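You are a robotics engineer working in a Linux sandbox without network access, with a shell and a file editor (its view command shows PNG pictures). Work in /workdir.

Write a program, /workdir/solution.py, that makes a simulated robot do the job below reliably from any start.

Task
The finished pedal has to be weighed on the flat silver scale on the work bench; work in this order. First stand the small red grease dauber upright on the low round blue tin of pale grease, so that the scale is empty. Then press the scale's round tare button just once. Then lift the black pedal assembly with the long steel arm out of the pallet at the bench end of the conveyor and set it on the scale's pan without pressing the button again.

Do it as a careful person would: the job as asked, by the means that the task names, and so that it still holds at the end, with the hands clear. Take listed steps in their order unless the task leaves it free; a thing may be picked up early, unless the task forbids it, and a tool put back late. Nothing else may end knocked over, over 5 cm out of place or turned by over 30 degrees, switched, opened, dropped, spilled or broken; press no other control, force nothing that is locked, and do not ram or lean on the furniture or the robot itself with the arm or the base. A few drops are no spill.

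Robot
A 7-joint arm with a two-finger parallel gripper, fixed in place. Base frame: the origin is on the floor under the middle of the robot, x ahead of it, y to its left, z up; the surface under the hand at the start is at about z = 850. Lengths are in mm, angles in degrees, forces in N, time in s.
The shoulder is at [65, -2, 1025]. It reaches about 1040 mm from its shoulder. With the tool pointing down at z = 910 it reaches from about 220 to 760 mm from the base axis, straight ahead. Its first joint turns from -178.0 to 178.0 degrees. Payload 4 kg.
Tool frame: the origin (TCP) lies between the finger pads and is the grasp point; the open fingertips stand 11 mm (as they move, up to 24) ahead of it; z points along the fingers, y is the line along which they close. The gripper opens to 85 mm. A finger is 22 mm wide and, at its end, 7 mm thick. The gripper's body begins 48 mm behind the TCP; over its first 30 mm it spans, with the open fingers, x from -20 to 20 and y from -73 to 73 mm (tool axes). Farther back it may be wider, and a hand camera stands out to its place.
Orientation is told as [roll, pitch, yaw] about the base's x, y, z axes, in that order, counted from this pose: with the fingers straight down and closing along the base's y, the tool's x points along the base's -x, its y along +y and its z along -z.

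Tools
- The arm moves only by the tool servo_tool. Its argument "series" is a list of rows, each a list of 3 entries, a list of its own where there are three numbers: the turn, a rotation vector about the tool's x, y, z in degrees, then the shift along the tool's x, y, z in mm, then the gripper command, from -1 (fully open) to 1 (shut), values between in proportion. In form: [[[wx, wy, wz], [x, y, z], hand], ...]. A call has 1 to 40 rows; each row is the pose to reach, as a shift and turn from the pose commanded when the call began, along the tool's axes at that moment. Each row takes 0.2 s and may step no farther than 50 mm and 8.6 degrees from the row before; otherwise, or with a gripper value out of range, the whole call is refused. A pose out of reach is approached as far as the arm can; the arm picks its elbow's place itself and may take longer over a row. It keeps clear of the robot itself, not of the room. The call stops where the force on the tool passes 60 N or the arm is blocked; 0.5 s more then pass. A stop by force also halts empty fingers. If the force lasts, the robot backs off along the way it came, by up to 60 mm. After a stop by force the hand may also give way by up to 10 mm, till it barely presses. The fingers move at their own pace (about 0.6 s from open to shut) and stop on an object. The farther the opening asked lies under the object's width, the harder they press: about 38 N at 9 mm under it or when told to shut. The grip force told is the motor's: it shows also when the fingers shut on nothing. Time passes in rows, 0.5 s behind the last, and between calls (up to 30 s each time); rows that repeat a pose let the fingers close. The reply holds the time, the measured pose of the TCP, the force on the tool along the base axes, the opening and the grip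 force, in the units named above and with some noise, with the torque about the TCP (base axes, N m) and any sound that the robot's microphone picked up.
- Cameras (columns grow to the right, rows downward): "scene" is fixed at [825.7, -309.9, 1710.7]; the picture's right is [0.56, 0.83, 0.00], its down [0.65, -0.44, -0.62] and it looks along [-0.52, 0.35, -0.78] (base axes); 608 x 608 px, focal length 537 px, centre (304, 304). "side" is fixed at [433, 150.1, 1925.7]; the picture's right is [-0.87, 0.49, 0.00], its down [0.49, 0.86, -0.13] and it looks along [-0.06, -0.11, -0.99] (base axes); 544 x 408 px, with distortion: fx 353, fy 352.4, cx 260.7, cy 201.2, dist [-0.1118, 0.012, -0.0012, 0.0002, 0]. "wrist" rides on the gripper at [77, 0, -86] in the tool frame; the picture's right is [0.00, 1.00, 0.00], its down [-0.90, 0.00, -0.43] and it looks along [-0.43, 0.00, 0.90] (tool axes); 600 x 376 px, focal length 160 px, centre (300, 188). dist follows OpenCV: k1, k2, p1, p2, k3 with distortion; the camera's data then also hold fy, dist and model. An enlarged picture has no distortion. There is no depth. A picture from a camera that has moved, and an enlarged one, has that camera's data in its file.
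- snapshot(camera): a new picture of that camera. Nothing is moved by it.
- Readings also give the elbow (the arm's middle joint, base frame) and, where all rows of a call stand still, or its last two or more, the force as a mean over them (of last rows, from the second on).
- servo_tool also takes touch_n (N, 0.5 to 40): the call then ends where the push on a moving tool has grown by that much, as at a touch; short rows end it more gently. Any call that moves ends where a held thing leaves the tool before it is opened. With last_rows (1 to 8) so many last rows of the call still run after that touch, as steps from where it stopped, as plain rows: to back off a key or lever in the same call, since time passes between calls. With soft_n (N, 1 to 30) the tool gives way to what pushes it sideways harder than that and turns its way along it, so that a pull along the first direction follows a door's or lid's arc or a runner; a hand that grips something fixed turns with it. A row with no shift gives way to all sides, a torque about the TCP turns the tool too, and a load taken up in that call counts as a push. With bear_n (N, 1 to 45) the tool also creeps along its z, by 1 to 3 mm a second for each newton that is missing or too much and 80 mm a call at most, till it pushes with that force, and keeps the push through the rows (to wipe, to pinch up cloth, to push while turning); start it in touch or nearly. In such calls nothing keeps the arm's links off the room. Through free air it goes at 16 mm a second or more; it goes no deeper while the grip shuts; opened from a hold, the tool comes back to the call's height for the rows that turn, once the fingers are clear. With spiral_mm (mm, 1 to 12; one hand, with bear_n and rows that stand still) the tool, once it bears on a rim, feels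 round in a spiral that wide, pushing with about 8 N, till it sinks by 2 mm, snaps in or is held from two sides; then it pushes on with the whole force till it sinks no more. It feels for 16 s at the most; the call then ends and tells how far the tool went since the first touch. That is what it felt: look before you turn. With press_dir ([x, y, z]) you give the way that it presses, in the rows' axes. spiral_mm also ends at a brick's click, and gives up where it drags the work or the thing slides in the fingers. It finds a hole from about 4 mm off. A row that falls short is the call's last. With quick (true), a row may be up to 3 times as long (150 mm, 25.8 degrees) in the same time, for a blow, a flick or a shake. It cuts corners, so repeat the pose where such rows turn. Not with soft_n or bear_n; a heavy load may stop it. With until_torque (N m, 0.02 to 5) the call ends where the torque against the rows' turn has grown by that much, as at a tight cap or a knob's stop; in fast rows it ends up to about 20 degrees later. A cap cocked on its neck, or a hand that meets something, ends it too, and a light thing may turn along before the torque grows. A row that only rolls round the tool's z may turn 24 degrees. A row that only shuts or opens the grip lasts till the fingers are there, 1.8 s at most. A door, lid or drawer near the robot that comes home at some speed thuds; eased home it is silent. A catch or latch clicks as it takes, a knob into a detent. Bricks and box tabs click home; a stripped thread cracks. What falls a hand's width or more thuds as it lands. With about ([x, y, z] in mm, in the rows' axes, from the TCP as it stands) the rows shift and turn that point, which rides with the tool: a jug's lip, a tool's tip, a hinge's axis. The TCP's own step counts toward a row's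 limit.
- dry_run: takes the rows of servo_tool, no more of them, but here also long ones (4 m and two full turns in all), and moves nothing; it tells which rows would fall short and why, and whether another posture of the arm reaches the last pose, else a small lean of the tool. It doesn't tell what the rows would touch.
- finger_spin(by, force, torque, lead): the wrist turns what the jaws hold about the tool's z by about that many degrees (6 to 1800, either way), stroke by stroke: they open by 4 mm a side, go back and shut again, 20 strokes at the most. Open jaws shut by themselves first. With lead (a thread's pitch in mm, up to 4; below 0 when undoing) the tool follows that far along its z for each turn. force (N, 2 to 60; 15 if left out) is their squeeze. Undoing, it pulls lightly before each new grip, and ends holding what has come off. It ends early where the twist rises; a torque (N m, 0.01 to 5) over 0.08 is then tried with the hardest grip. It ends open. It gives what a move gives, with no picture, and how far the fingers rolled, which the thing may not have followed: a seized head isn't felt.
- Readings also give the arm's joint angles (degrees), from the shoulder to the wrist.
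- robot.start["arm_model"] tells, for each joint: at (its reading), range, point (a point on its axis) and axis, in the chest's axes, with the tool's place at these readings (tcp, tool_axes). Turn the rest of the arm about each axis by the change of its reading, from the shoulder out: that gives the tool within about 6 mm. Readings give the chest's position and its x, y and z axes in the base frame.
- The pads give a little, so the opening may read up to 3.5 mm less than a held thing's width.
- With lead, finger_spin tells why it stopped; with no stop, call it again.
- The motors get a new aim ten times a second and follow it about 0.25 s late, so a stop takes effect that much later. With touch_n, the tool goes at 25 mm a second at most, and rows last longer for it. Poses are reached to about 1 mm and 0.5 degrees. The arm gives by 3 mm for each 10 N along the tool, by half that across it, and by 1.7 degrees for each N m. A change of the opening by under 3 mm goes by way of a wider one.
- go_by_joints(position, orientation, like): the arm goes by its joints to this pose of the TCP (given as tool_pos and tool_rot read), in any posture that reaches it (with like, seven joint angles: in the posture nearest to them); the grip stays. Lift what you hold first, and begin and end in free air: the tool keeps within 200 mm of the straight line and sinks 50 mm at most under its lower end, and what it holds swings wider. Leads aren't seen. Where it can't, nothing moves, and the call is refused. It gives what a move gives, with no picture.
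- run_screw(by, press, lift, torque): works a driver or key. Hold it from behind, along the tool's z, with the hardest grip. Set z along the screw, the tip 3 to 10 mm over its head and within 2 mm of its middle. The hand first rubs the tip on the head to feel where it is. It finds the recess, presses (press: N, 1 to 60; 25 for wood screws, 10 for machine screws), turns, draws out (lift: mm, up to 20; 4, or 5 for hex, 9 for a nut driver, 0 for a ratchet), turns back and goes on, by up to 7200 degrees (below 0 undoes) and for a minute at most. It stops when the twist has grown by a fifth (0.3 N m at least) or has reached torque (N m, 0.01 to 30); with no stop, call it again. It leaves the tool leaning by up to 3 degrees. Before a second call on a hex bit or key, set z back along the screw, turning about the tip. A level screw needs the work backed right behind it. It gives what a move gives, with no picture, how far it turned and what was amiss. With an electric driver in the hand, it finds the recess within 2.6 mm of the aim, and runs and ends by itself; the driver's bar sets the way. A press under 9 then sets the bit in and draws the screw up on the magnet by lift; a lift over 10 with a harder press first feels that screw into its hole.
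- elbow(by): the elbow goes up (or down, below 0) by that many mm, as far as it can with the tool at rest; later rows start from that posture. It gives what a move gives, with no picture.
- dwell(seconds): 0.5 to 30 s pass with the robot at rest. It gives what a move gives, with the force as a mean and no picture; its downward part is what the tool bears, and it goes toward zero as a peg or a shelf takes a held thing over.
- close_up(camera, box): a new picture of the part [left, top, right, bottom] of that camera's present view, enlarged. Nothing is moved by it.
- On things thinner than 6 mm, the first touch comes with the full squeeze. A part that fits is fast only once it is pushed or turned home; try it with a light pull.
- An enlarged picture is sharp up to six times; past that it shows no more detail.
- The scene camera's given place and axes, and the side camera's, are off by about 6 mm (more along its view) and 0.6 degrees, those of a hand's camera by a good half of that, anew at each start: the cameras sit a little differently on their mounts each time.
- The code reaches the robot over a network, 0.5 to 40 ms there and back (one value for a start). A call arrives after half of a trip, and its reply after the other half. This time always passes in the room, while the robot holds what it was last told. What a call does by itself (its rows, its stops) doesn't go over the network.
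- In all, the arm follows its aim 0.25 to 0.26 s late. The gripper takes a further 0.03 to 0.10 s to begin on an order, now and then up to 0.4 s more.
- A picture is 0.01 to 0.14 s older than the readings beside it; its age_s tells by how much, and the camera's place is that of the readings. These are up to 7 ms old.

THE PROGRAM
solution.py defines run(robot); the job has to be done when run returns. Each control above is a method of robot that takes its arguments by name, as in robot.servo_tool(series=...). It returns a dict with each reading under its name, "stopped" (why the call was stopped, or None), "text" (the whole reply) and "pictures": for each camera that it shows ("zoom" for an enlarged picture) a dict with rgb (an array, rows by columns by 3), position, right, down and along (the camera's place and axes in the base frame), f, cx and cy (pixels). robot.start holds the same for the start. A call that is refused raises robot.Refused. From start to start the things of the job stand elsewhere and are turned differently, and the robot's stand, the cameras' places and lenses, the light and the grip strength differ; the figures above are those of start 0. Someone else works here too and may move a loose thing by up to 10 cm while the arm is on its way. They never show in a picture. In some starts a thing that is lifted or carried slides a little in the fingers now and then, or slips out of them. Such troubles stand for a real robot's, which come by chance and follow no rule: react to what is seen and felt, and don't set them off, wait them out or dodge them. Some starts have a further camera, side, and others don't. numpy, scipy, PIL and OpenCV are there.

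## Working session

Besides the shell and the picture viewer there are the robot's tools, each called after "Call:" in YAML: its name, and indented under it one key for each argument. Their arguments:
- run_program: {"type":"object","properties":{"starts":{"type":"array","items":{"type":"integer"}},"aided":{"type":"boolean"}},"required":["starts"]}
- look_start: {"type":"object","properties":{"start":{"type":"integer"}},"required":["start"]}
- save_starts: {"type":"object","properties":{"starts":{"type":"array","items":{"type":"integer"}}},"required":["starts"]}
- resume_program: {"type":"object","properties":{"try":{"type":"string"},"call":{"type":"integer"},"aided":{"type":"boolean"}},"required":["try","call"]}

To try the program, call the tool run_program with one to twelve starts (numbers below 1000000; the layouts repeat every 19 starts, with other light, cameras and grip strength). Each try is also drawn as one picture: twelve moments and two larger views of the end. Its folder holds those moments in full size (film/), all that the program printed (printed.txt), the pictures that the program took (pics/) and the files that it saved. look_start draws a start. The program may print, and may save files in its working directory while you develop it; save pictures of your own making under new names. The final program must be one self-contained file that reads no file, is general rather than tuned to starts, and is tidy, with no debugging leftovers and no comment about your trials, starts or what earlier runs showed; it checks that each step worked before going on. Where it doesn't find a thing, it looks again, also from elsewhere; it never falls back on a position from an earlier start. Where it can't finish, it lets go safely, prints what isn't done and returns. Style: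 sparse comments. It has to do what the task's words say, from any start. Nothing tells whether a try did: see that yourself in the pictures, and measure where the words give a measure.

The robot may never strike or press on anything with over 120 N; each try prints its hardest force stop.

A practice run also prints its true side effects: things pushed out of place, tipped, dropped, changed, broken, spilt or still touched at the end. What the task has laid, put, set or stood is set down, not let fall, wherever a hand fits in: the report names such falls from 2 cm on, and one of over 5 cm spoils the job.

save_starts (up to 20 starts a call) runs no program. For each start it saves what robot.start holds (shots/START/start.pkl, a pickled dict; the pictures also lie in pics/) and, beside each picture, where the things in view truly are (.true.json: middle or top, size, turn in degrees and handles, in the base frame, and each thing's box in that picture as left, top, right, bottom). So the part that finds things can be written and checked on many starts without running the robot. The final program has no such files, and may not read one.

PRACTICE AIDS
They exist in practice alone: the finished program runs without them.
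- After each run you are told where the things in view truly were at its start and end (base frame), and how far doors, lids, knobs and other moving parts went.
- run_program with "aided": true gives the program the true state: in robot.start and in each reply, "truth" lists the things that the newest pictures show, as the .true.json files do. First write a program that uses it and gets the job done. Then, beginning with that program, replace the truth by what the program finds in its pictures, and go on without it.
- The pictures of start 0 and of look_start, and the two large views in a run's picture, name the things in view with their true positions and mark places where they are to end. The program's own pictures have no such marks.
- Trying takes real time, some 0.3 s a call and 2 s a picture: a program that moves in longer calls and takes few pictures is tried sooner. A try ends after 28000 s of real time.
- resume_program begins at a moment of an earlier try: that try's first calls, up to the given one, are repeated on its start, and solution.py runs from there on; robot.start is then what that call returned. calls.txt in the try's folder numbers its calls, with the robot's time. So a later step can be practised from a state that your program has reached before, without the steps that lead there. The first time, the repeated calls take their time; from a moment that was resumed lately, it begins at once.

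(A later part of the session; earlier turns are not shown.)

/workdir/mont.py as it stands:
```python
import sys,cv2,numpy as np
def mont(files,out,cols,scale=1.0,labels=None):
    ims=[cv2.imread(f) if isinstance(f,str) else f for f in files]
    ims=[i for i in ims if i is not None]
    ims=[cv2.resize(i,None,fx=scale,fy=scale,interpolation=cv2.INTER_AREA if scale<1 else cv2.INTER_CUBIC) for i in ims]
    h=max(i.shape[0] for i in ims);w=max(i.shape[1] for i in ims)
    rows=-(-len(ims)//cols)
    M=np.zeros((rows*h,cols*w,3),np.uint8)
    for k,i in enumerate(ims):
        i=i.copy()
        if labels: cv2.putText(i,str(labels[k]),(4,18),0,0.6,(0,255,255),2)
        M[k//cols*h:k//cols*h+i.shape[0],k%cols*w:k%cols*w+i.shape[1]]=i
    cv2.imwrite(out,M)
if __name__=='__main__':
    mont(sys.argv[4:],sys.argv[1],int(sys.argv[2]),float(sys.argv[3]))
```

View /workdir/v/a.png

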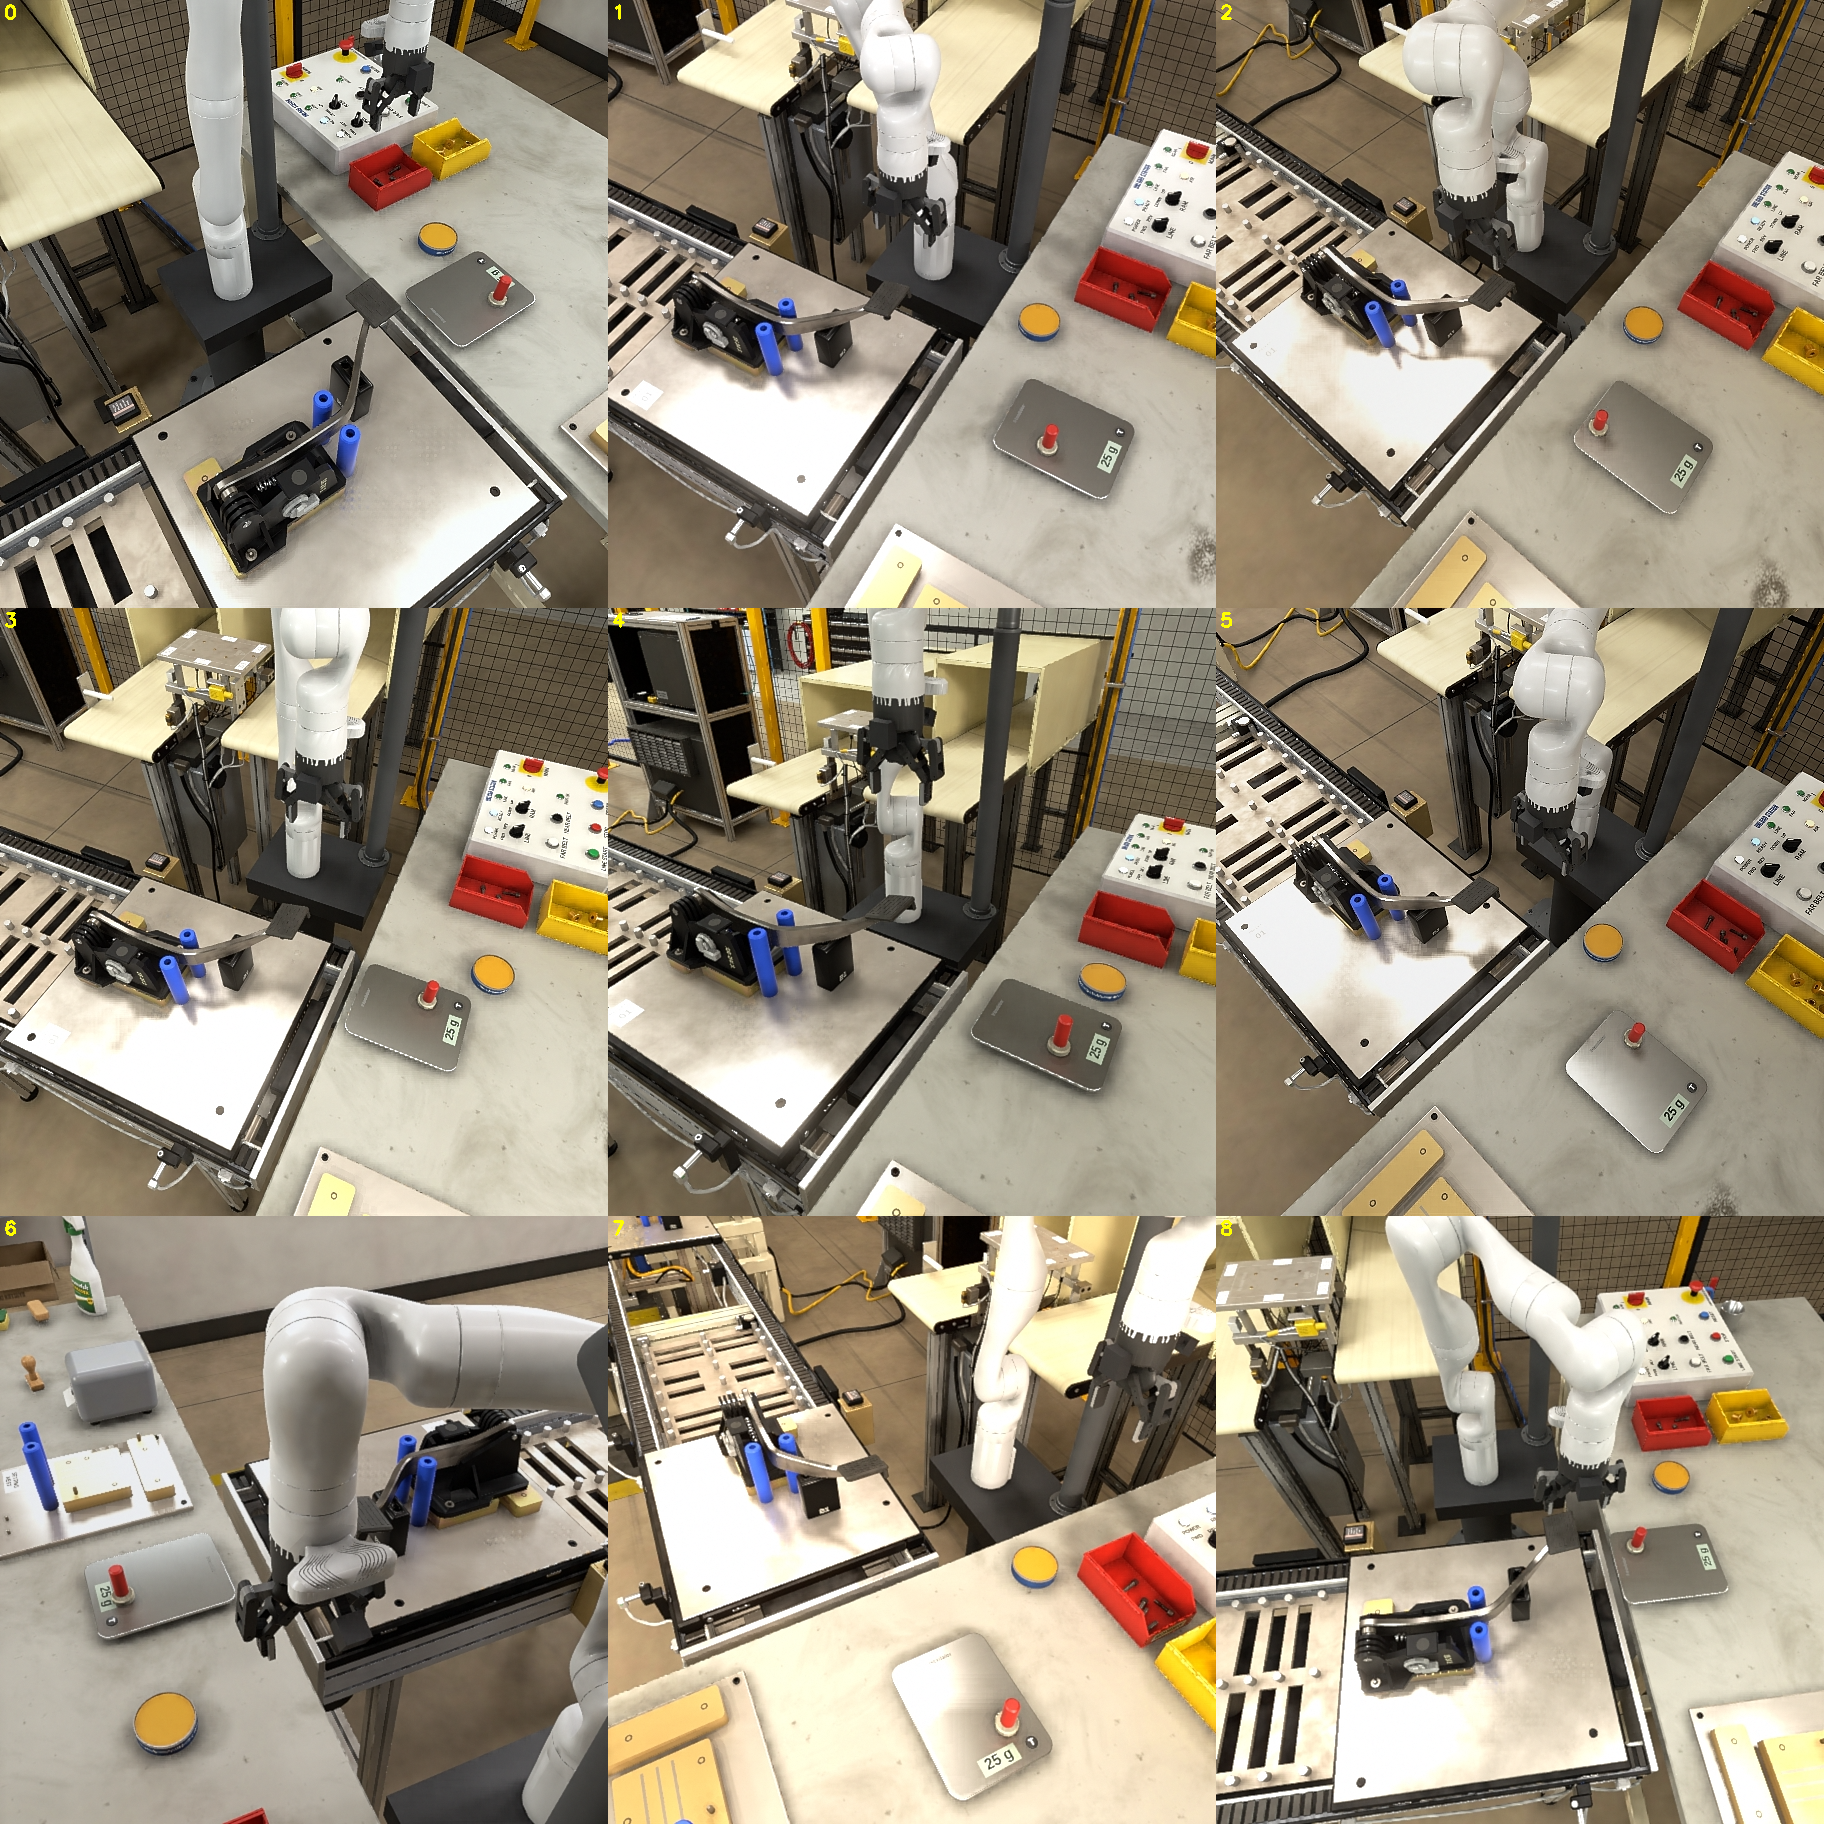

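View /workdir/v/b.png

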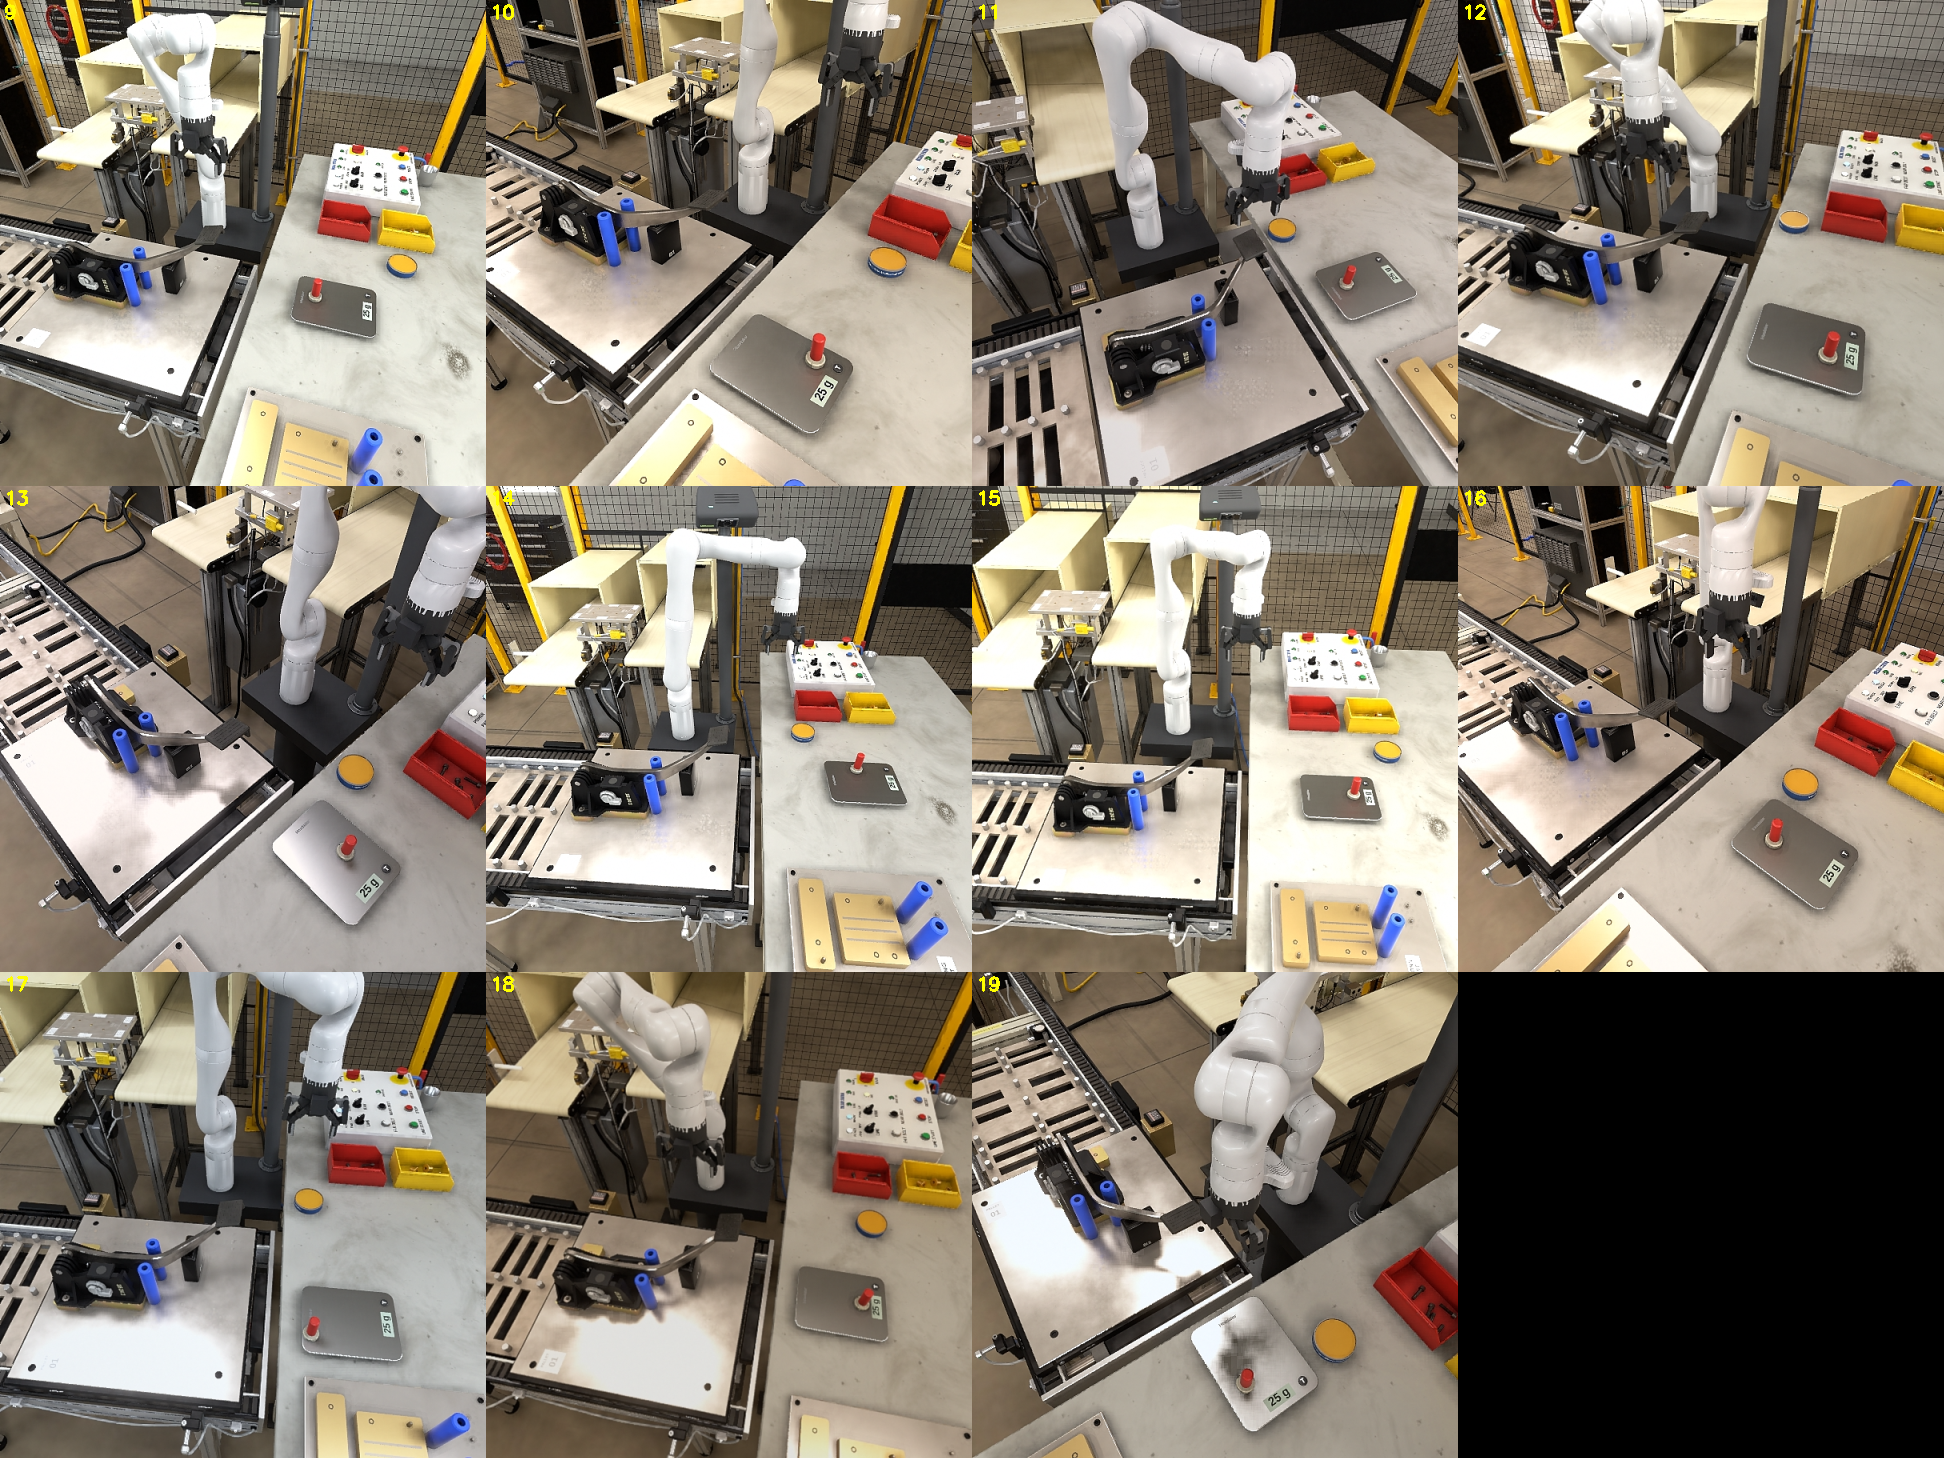

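```bash
cd /workdir; python3 -c "
from mont import mont
mont([f'shots/{s}/pics/000_side.png' for s in range(12)],'v/a.png',3,1,list(range(12)))
mont([f'shots/{s}/pics/000_wrist.png' for s in range(12)],'v/b.png',3,1,list(range(12)))
"; python3 - <<'E'
import json,glob
for s in (1,2,3):
  for f in glob.glob(f'/workdir/shots/{s}/pics/*.true.json'):
    for t in json.load(open(f))['things']:
        if t['name'] in('black block','fixture pallet','pedal arm','pedal assembly'): print(s,f[-16:],t)
E
```

```text
1 _wrist.true.json {'name': 'pedal assembly', 'centre': [525.0, -198.0, 955.0], 'size': [156.0, 200.0, 116.0], 'yaw': 180.0, 'tilt': 0, 'foot_top_z': [897.0, 1013.0], 'box': [119, 182, 228, 255]}
1 _wrist.true.json {'name': 'pedal arm', 'centre': [472.0, -66.0, 992.0], 'handles': [[392.0, 80.0, 1029.0]], 'moves': 'turns', 'axis': [-1.0, 0.0, 0.0], 'pivot': [517.0, -263.0, 997.0], 'now': -0.0, 'shut_open': [0.0, 13.0], 'box': [118, 158, 307, 238]}
1 _wrist.true.json {'name': 'black block', 'centre': [457.0, -3.0, 918.0], 'size': [72.0, 36.0, 96.0], 'yaw': 180.0, 'tilt': 0, 'foot_top_z': [870.0, 966.0], 'box': [241, 169, 268, 212]}
1 _wrist.true.json {'name': 'fixture pallet', 'centre': [535.0, -100.0, 921.0], 'size': [476.0, 500.0, 171.0], 'yaw': 180.0, 'tilt': 0, 'foot_top_z': [836.0, 1007.0], 'box': [106, 117, 320, 261]}
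1 0_side.true.json {'name': 'pedal assembly', 'centre': [525.0, -198.0, 955.0], 'size': [156.0, 200.0, 116.0], 'yaw': 180.0, 'tilt': 0, 'foot_top_z': [897.0, 1013.0], 'box': [224, 72, 273, 138]}
1 0_side.true.json {'name': 'pedal arm', 'centre': [472.0, -66.0, 992.0], 'handles': [[392.0, 80.0, 1029.0]], 'moves': 'turns', 'axis': [-1.0, 0.0, 0.0], 'pivot': [517.0, -263.0, 997.0], 'now': -0.0, 'shut_open': [0.0, 13.0], 'box': [223, 79, 259, 206]}
1 0_side.true.json {'name': 'black block', 'centre': [457.0, -3.0, 918.0], 'size': [72.0, 36.0, 96.0], 'yaw': 180.0, 'tilt': 0, 'foot_top_z': [870.0, 966.0]}
1 0_side.true.json {'name': 'fixture pallet', 'centre': [535.0, -100.0, 921.0], 'size': [476.0, 500.0, 171.0], 'yaw': 180.0, 'tilt': 0, 'foot_top_z': [836.0, 1007.0], 'box': [138, 60, 303, 232]}
1 _scene.true.json {'name': 'pedal assembly', 'centre': [525.0, -198.0, 955.0], 'size': [156.0, 200.0, 116.0], 'yaw': 180.0, 'tilt': 0, 'foot_top_z': [897.0, 1013.0], 'box': [63, 272, 178, 369]}
1 _scene.true.json {'name': 'pedal arm', 'centre': [472.0, -66.0, 992.0], 'handles': [[392.0, 80.0, 1029.0]], 'moves': 'turns', 'axis': [-1.0, 0.0, 0.0], 'pivot': [517.0, -263.0, 997.0], 'now': -0.0, 'shut_open': [0.0, 13.0], 'box': [83, 272, 304, 335]}
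1 _scene.true.json {'name': 'black block', 'centre': [457.0, -3.0, 918.0], 'size': [72.0, 36.0, 96.0], 'yaw': 180.0, 'tilt': 0, 'foot_top_z': [870.0, 966.0], 'box': [206, 308, 245, 368]}
1 _scene.true.json {'name': 'fixture pallet', 'centre': [535.0, -100.0, 921.0], 'size': [476.0, 500.0, 171.0], 'yaw': 180.0, 'tilt': 0, 'foot_top_z': [836.0, 1007.0], 'box': [0, 242, 333, 530]}
2 _wrist.true.json {'name': 'pedal assembly', 'centre': [525.0, -98.0, 955.0], 'size': [156.0, 200.0, 116.0], 'yaw': 180.0, 'tilt': 0, 'foot_top_z': [897.0, 1013.0], 'box': [115, 159, 231, 233]}
2 _wrist.true.json {'name': 'pedal arm', 'centre': [472.0, 34.0, 992.0], 'handles': [[392.0, 180.0, 1029.0]], 'moves': 'turns', 'axis': [-1.0, 0.0, 0.0], 'pivot': [517.0, -163.0, 997.0], 'now': -0.0, 'shut_open': [0.0, 13.0], 'box': [114, 118, 319, 213]}
2 _wrist.true.json {'name': 'black block', 'centre': [457.0, 97.0, 918.0], 'size': [72.0, 36.0, 96.0], 'yaw': 180.0, 'tilt': 0, 'foot_top_z': [870.0, 966.0], 'box': [247, 146, 273, 188]}
2 _wrist.true.json {'name': 'fixture pallet', 'centre': [535.0, 0.0, 921.0], 'size': [476.0, 500.0, 171.0], 'yaw': 180.0, 'tilt': 0, 'foot_top_z': [836.0, 1007.0], 'box': [102, 87, 329, 248]}
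2 0_side.true.json {'name': 'pedal assembly', 'centre': [525.0, -98.0, 955.0], 'size': [156.0, 200.0, 116.0], 'yaw': 180.0, 'tilt': 0, 'foot_top_z': [897.0, 1013.0], 'box': [322, 210, 413, 292]}
2 0_side.true.json {'name': 'pedal arm', 'centre': [472.0, 34.0, 992.0], 'handles': [[392.0, 180.0, 1029.0]], 'moves': 'turns', 'axis': [-1.0, 0.0, 0.0], 'pivot': [517.0, -163.0, 997.0], 'now': -0.0, 'shut_open': [0.0, 13.0], 'box': [241, 172, 399, 271]}
2 0_side.true.json {'name': 'black block', 'centre': [457.0, 97.0, 918.0], 'size': [72.0, 36.0, 96.0], 'yaw': 180.0, 'tilt': 0, 'foot_top_z': [870.0, 966.0], 'box': [285, 194, 313, 228]}
2 0_side.true.json {'name': 'fixture pallet', 'centre': [535.0, 0.0, 921.0], 'size': [476.0, 500.0, 171.0], 'yaw': 180.0, 'tilt': 0, 'foot_top_z': [836.0, 1007.0], 'box': [221, 119, 458, 352]}
2 _scene.true.json {'name': 'pedal assembly', 'centre': [525.0, -98.0, 955.0], 'size': [156.0, 200.0, 116.0], 'yaw': 180.0, 'tilt': 0, 'foot_top_z': [897.0, 1013.0], 'box': [82, 244, 195, 340]}
2 _scene.true.json {'name': 'pedal arm', 'centre': [472.0, 34.0, 992.0], 'handles': [[392.0, 180.0, 1029.0]], 'moves': 'turns', 'axis': [-1.0, 0.0, 0.0], 'pivot': [517.0, -163.0, 997.0], 'now': -0.0, 'shut_open': [0.0, 13.0], 'box': [102, 244, 301, 315]}
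2 _scene.true.json {'name': 'black block', 'centre': [457.0, 97.0, 918.0], 'size': [72.0, 36.0, 96.0], 'yaw': 180.0, 'tilt': 0, 'foot_top_z': [870.0, 966.0], 'box': [206, 294, 247, 348]}
2 _scene.true.json {'name': 'fixture pallet', 'centre': [535.0, 0.0, 921.0], 'size': [476.0, 500.0, 171.0], 'yaw': 180.0, 'tilt': 0, 'foot_top_z': [836.0, 1007.0], 'box': [11, 218, 330, 502]}
3 _wrist.true.json {'name': 'pedal assembly', 'centre': [575.0, -148.0, 955.0], 'size': [156.0, 200.0, 116.0], 'yaw': 180.0, 'tilt': 0, 'foot_top_z': [897.0, 1013.0], 'box': [136, 203, 230, 270]}
3 _wrist.true.json {'name': 'pedal arm', 'centre': [522.0, -16.0, 992.0], 'handles': [[442.0, 131.0, 1029.0]], 'moves': 'turns', 'axis': [-1.0, 0.0, 0.0], 'pivot': [567.0, -213.0, 997.0], 'now': -0.0, 'shut_open': [0.0, 13.0], 'box': [135, 191, 308, 257]}
3 _wrist.true.json {'name': 'black block', 'centre': [507.0, 47.0, 918.0], 'size': [72.0, 36.0, 96.0], 'yaw': 180.0, 'tilt': 0, 'foot_top_z': [870.0, 966.0], 'box': [248, 190, 271, 233]}
3 0_side.true.json {'name': 'pedal assembly', 'centre': [575.0, -148.0, 955.0], 'size': [156.0, 200.0, 116.0], 'yaw': 180.0, 'tilt': 0, 'foot_top_z': [897.0, 1013.0], 'box': [292, 79, 368, 151]}
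3 0_side.true.json {'name': 'pedal arm', 'centre': [522.0, -16.0, 992.0], 'handles': [[442.0, 131.0, 1029.0]], 'moves': 'turns', 'axis': [-1.0, 0.0, 0.0], 'pivot': [567.0, -213.0, 997.0], 'now': -0.0, 'shut_open': [0.0, 13.0], 'box': [270, 95, 364, 144]}
3 0_side.true.json {'name': 'black block', 'centre': [507.0, 47.0, 918.0], 'size': [72.0, 36.0, 96.0], 'yaw': 180.0, 'tilt': 0, 'foot_top_z': [870.0, 966.0]}
3 _scene.true.json {'name': 'pedal assembly', 'centre': [575.0, -148.0, 955.0], 'size': [156.0, 200.0, 116.0], 'yaw': 180.0, 'tilt': 0, 'foot_top_z': [897.0, 1013.0], 'box': [71, 301, 188, 392]}
3 _scene.true.json {'name': 'pedal arm', 'centre': [522.0, -16.0, 992.0], 'handles': [[442.0, 131.0, 1029.0]], 'moves': 'turns', 'axis': [-1.0, 0.0, 0.0], 'pivot': [567.0, -213.0, 997.0], 'now': -0.0, 'shut_open': [0.0, 13.0], 'box': [89, 295, 310, 357]}
3 _scene.true.json {'name': 'black block', 'centre': [507.0, 47.0, 918.0], 'size': [72.0, 36.0, 96.0], 'yaw': 180.0, 'tilt': 0, 'foot_top_z': [870.0, 966.0], 'box': [217, 326, 254, 383]}
```

View /workdir/v/a.png

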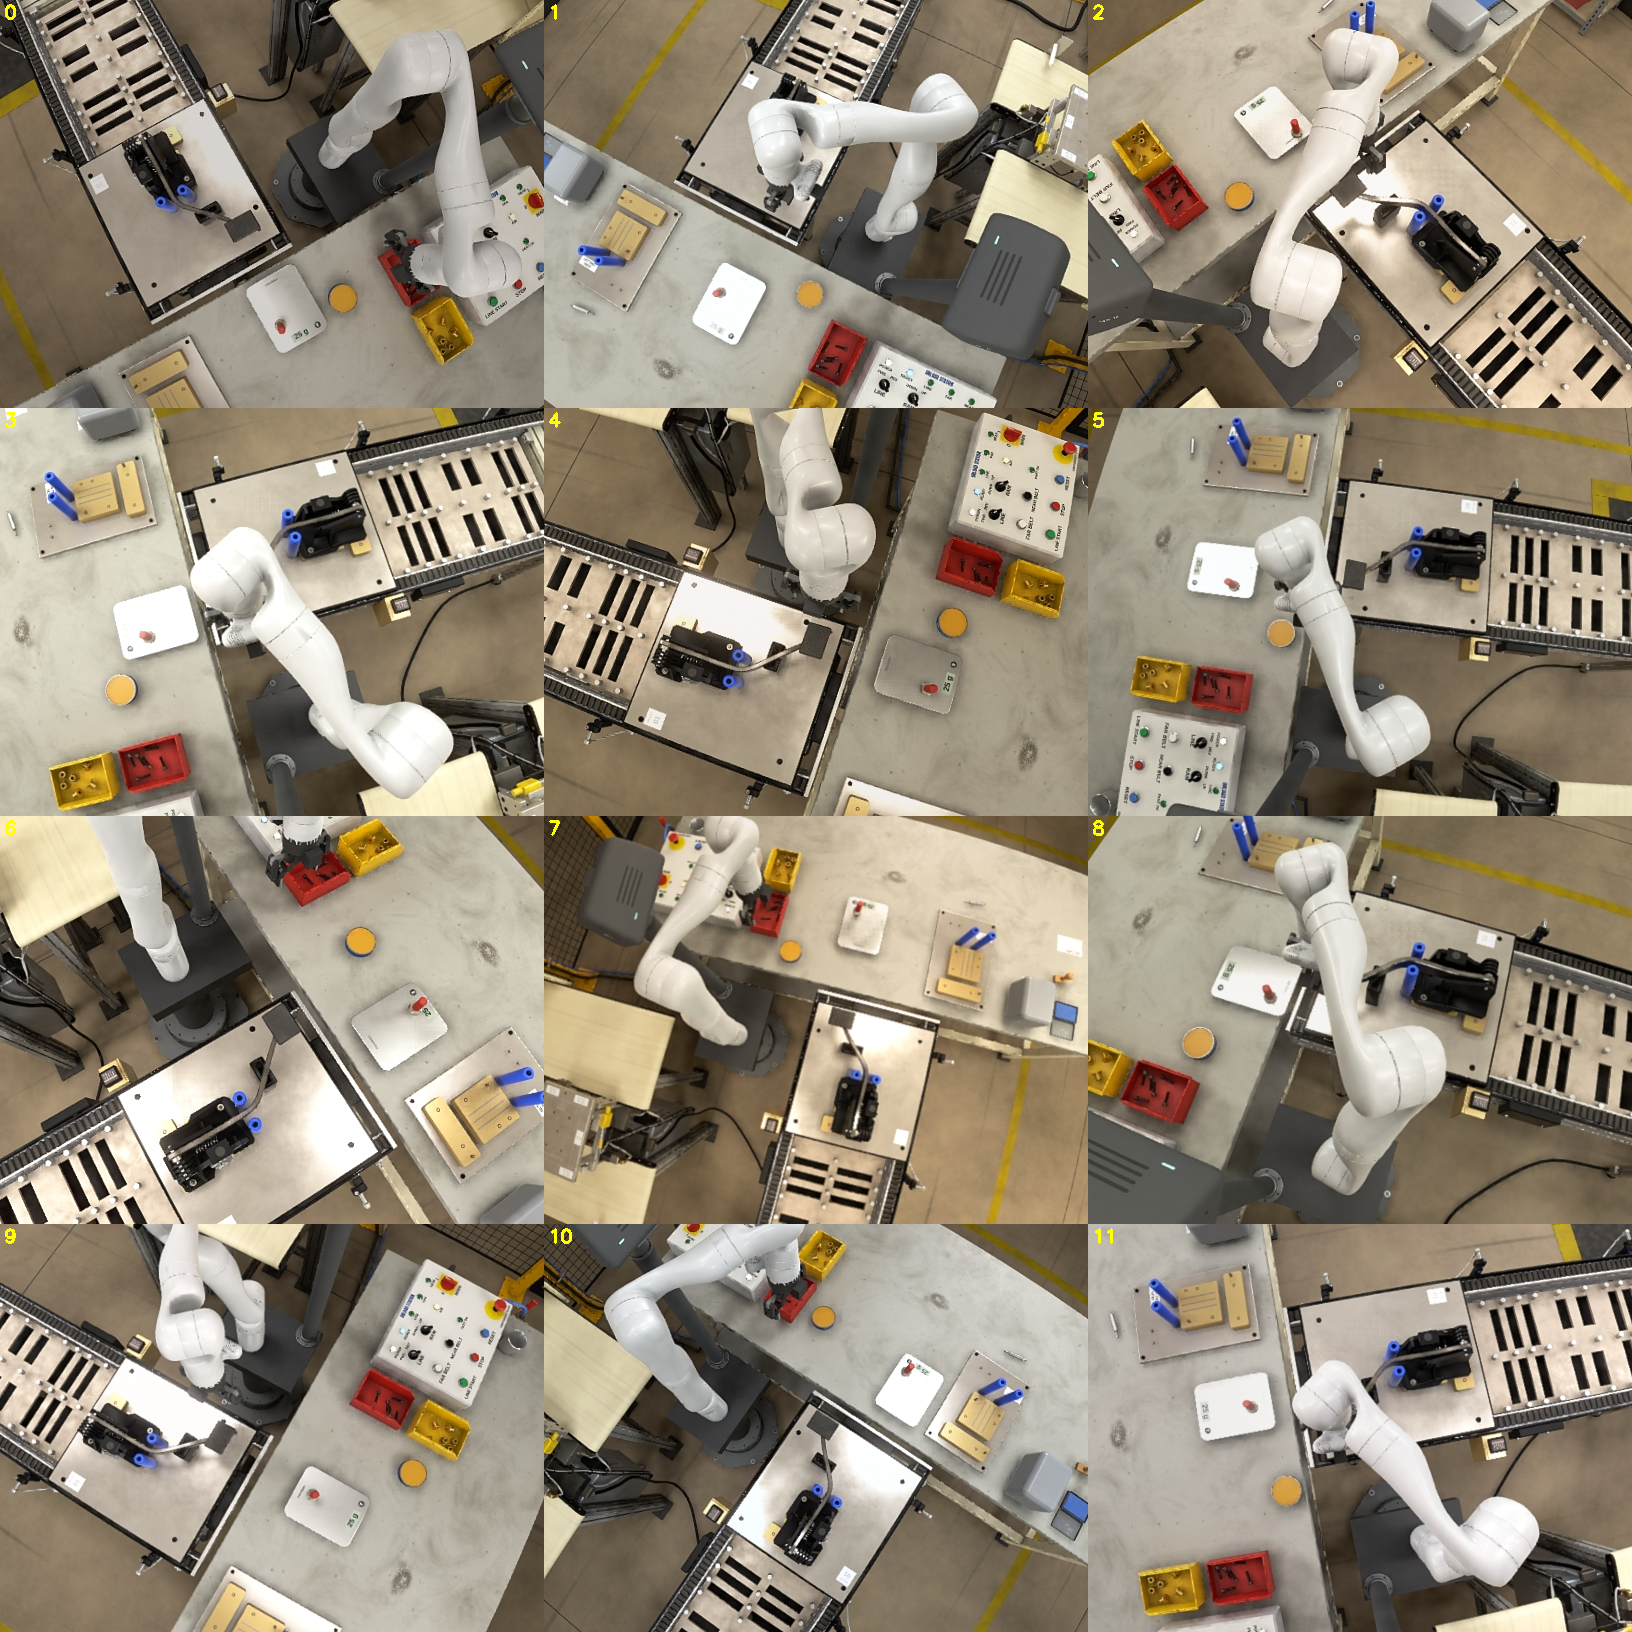

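View /workdir/v/b.png

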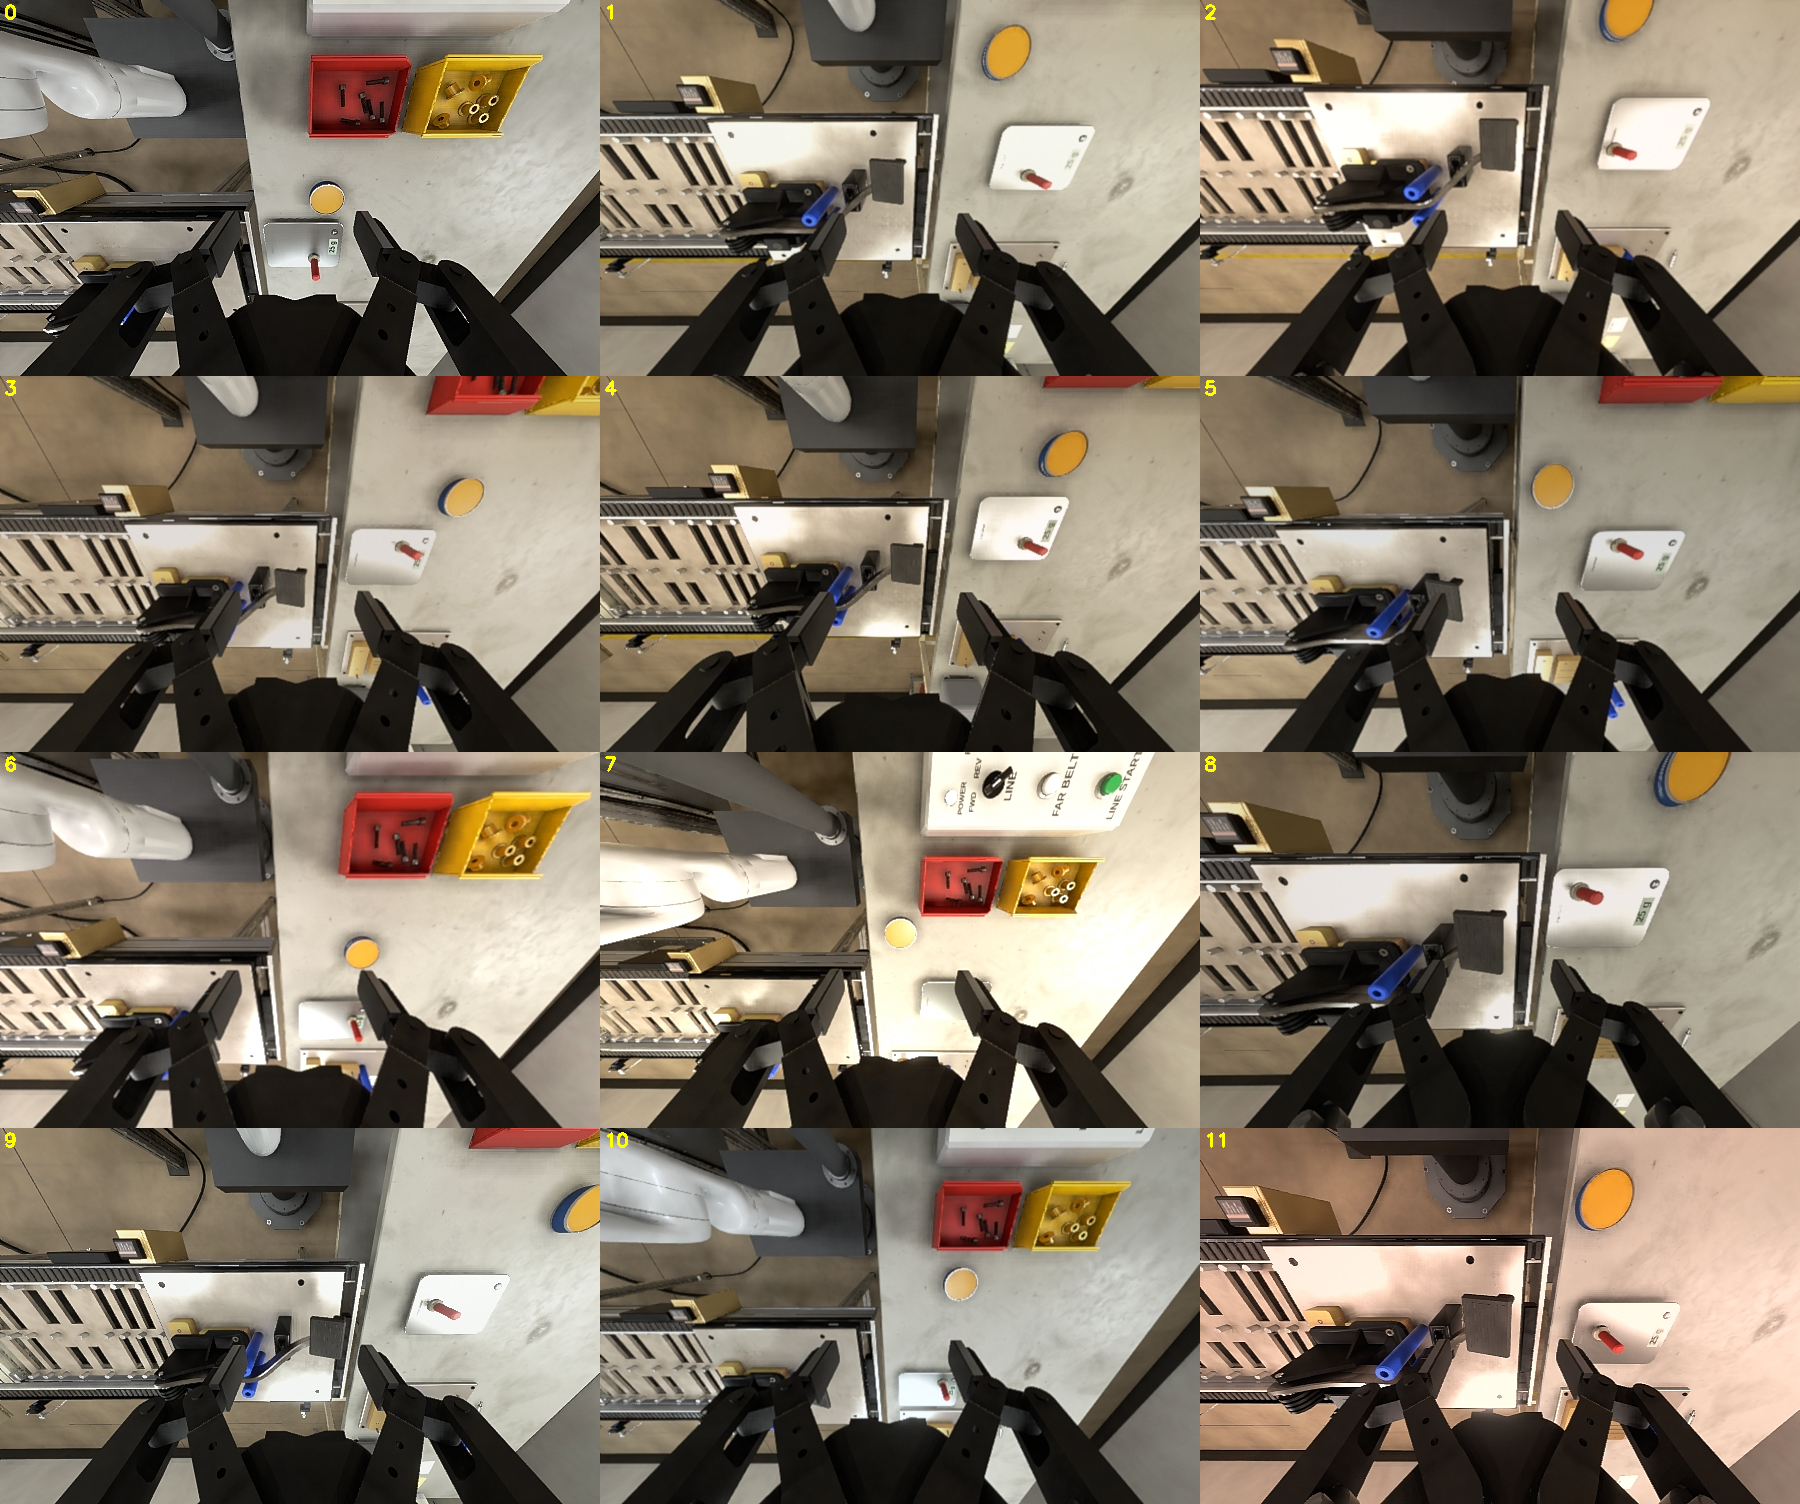

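Call:
look_start:
  start: 4

```text
t: 0.0
tool_pos: [336.4, 168.4, 1212.1]
tool_rot: [0.0, 0.0, -0.1]
force: [0.2, 0.1, -0.4]
wrist_torque: [-0.02, 0.0, 0.01]
grip_width: 85.2
finger_force: 0.1
joint angles: [30.4, 2.6, -0.8, 73.4, 0.0, 104.0, 148.8]
elbow: [77.3, 5.2, 1444.1]
chest position: [-0.0, -0.0, 1024.7]
chest axes: [[1.0, -0.0004, 0.0], [0.0004, 1.0, 0.0], [0.0, 0.0, 1.0]]
pictures: runs/002_start4/pics/000_scene.png, runs/002_start4/pics/000_wrist.png, runs/002_start4/pics/000_side.png
```

```bash
cd /workdir; cat > base.py <<'E'
import numpy as np, cv2, pickle
from scipy.spatial.transform import Rotation as Rot
DOWN = np.diag([-1.0, 1.0, -1.0])
def rot(yaw=0,pitch=0,roll=0):
    return Rot.from_euler('xyz',[roll,pitch,yaw],degrees=True).as_matrix()@DOWN
class Arm:
    def __init__(s,robot):
        s.r=robot; s.grip=-1.0; s.take(robot.start)
    def take(s,rep):
        s.last=rep; s.p=np.array(rep['tool_pos'],float)
        r=rep['tool_rot']; s.R=rot(r[2],r[1],r[0]); return rep
    def move(s,p,R=None,step=40,turn=7.5,hold=0,grip=None,**kw):
        if grip is not None: s.grip=grip
        R=s.R if R is None else R
        d=s.R.T@(np.array(p,float)-s.p); w=Rot.from_matrix(s.R.T@R).as_rotvec(degrees=True)
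        n=int(max(1,np.ceil(np.linalg.norm(d)/step),np.ceil(np.linalg.norm(w)/turn)))
        if n+hold>40:
            s.move(s.p+(np.array(p)-s.p)/2,s.R@Rot.from_rotvec(w/2,degrees=True).as_matrix(),step,turn,**kw)
            return s.move(p,R,step,turn,hold,**kw)
        rows=[[(w*k/n).tolist(),(d*k/n).tolist(),s.grip] for k in list(range(1,n+1))+[n]*hold]
        return s.take(s.r.servo_tool(series=rows,**kw))
def truth(rep):
    return {t['name']:t for t in rep.get('truth',[])}
E
cat base.py > solution.py; cat >> solution.py <<'E'
def run(robot):
    a=Arm(robot); T=truth(robot.start)
    print(type(robot.start['truth']), T.keys())
    P=np.array(T['pedal assembly']['centre'])
    out=[]
    def shot(name,box=None,cam='wrist'):
        r=robot.close_up(camera=cam,box=box) if box else robot.snapshot(camera=cam)
        pic=list(r['pictures'].values())[0]
        print(name,list(r['pictures']),{k:(v if k!='rgb' else v.shape) for k,v in pic.items()})
        out.append((name,pic))
    shot('scene',[60,280,260,480],'scene')
    r=a.move([a.p[0],a.p[1],1200]); print(r['text'], r['pictures'].keys())
    for name,off,yaw,pitch in [('top',[60,0,190],0,0),('top90',[0,60,190],90,0),('top-90',[0,-60,190],-90,0),('front',[-150,0,130],0,-20),('rear',[-20,-190,130],90,-10)]:
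        a.move([a.p[0],a.p[1],1200])
        a.move([P[0]+off[0],P[1]+off[1],1200],rot(yaw,0))
        r=a.move(P+off,rot(yaw,pitch)); print(r['text'])
        shot(name)
        shot(name+'z',[170,20,430,280])
    pickle.dump(out,open('shots.pkl','wb'))
E
```

```text
(no output)
```

Call:
run_program:
  starts: [4]
  aided: true

```text
start 4: the program ran to its end; ended at 22 s after 27 calls; force stops 0; side effects: none; picture: runs/003_start4/film.png
truly, at the start (base frame, mm): grease dauber middle [401.0, 510.0, 903.0], turned -19.0 degrees; grease tin middle [199.0, 532.0, 862.0], turned 86.0 degrees; parts scale tare button middle [313.0, 566.0, 869.0], slid to -0.0 (shut 0.0, open 2.0); pedal assembly middle [525.0, -98.0, 955.0], turned 180.0 degrees; parts scale pan top [368.0, 462.0, 868.0], turned 180.0 degrees; pedal arm middle [472.0, 34.0, 992.0], turned to -0.0 degrees (shut 0.0, open 13.0); black block middle [457.0, 97.0, 918.0], turned 180.0 degrees; fixture pallet middle [535.0, 0.0, 921.0], turned 180.0 degrees
truly, at the end (base frame, mm): grease dauber middle [401.0, 510.0, 903.0], turned -19.0 degrees; grease tin middle [199.0, 532.0, 862.0], turned 86.0 degrees; parts scale tare button middle [313.0, 566.0, 869.0], slid to -0.0 (shut 0.0, open 2.0); pedal assembly middle [525.0, -98.0, 955.0], turned 180.0 degrees; parts scale pan top [368.0, 462.0, 868.0], turned 180.0 degrees; pedal arm middle [472.0, 34.0, 992.0], turned to -0.0 degrees (shut 0.0, open 13.0); fixture pallet middle [535.0, 0.0, 921.0], turned 180.0 degrees; black block middle [457.0, 97.0, 918.0], turned 180.0 degrees
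truly, parts that move: parts scale tare button slides from 0 (shut) to 2 (open) mm: -0 at the start, -0 to -0 on the way, -0 at the end; pedal arm turns from 0 (shut) to 13 (open) degrees: -0 at the start, -0 to -0 on the way, -0 at the end
), 'down': array([ 0.0022, -0.9042,  0.4271]), 'along': array([-0.0013, -0.4271, -0.9042]), 'f': 160.4, 'cx': 300.0, 'cy': 188.0, 'age_s': 0.043, 'rgb': (376, 600, 3)}
top-90z ['zoom'] {'position': array([ 524.7,  -80.8, 1230.7]), 'right': array([ 1.    ,  0.0017, -0.0022]), 'down': array([ 0.0024, -0.9041,  0.4272]), 'along': array([-0.0013, -0.4272, -0.9041]), 'f': 232.0, 'cx': 300.0, 'cy': 243.0, 'age_s': 0.05, 'rgb': (376, 600, 3)}
t: 18.2
tool_pos: [376.1, -98.5, 1085.6]
tool_rot: [-0.2, -19.9, 0.0]
force: [0.1, -0.7, -0.2]
wrist_torque: [0.02, -0.03, -0.01]
grip_width: 85.2
finger_force: 0.0
joint angles: [-96.6, 41.8, -125.3, 110.5, 44.3, 79.2, 146.3]
elbow: [10.5, -274.4, 1342.1]
joints allow a turn about the tool's z of: [360.0, -60.0]
chest position: [-0.1, -0.0, 1024.7]
chest axes: [[1.0, 0.0, 0.0001], [0.0, 1.0, 0.0], [-0.0001, 0.0, 1.0]]
front ['wrist'] {'position': array([ 274.5,  -97.8, 1140.4]), 'right': array([ 7.0e-04,  1.0e+00, -3.8e-03]), 'down': array([0.7034, 0.0022, 0.7108]), 'along': array([ 0.7108, -0.0032, -0.7034]), 'f': 160.4, 'cx': 300.0, 'cy': 188.0, 'age_s': 0.038, 'rgb': (376, 600, 3)}
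frontz ['zoom'] {'position': array([ 274.5,  -97.9, 1140.3]), 'right': array([ 7.0e-04,  1.0e+00, -3.4e-03]), 'down': array([0.7034, 0.0019, 0.7108]), 'along': array([ 0.7108, -0.0029, -0.7033]), 'f': 232.0, 'cx': 300.0, 'cy': 243.0, 'age_s': 0.044, 'rgb': (376, 600, 3)}
t: 21.8
tool_pos: [415.6, -156.4, 1198.0]
tool_rot: [-3.7, -14.3, 28.2]
force: [0.4, 0.4, -0.3]
wrist_torque: [-0.01, 0.02, 0.05]
grip_width: 85.2
finger_force: 0.1
joint angles: [-70.9, 52.1, -132.2, 76.8, 57.2, 117.2, 175.2]
elbow: [151.4, -316.8, 1286.8]
out of reach, approached as far as the arm can: row 1 (row 1: joint 6, 7 at its end (1 is at the shoulder); short by 21.0 mm and 7.0 degrees)
joints allow a turn about the tool's z of: [360.0, 0.0]
chest position: [-0.0, -0.0, 1024.7]
chest axes: [[1.0, 0.0, 0.0], [0.0, 1.0, 0.0], [0.0, 0.0, 1.0]]
rear ['wrist'] {'position': array([ 328.9, -196.8, 1261.9]), 'right': array([-0.4582,  0.8867, -0.063 ]), 'down': array([0.6643, 0.3887, 0.6385]), 'along': array([ 0.5906,  0.2507, -0.7671]), 'f': 160.4, 'cx': 300.0, 'cy': 188.0, 'age_s': 0.019, 'rgb': (376, 600, 3)}
rearz ['zoom'] {'position': array([ 328.9, -196.8, 1261.9]), 'right': array([-0.4582,  0.8867, -0.0629]), 'down': array([0.6643, 0.3886, 0.6385]), 'along': array([ 0.5906,  0.2507, -0.7671]), 'f': 232.0, 'cx': 300.0, 'cy': 243.0, 'age_s': 0.026, 'rgb': (376, 600, 3)}
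```

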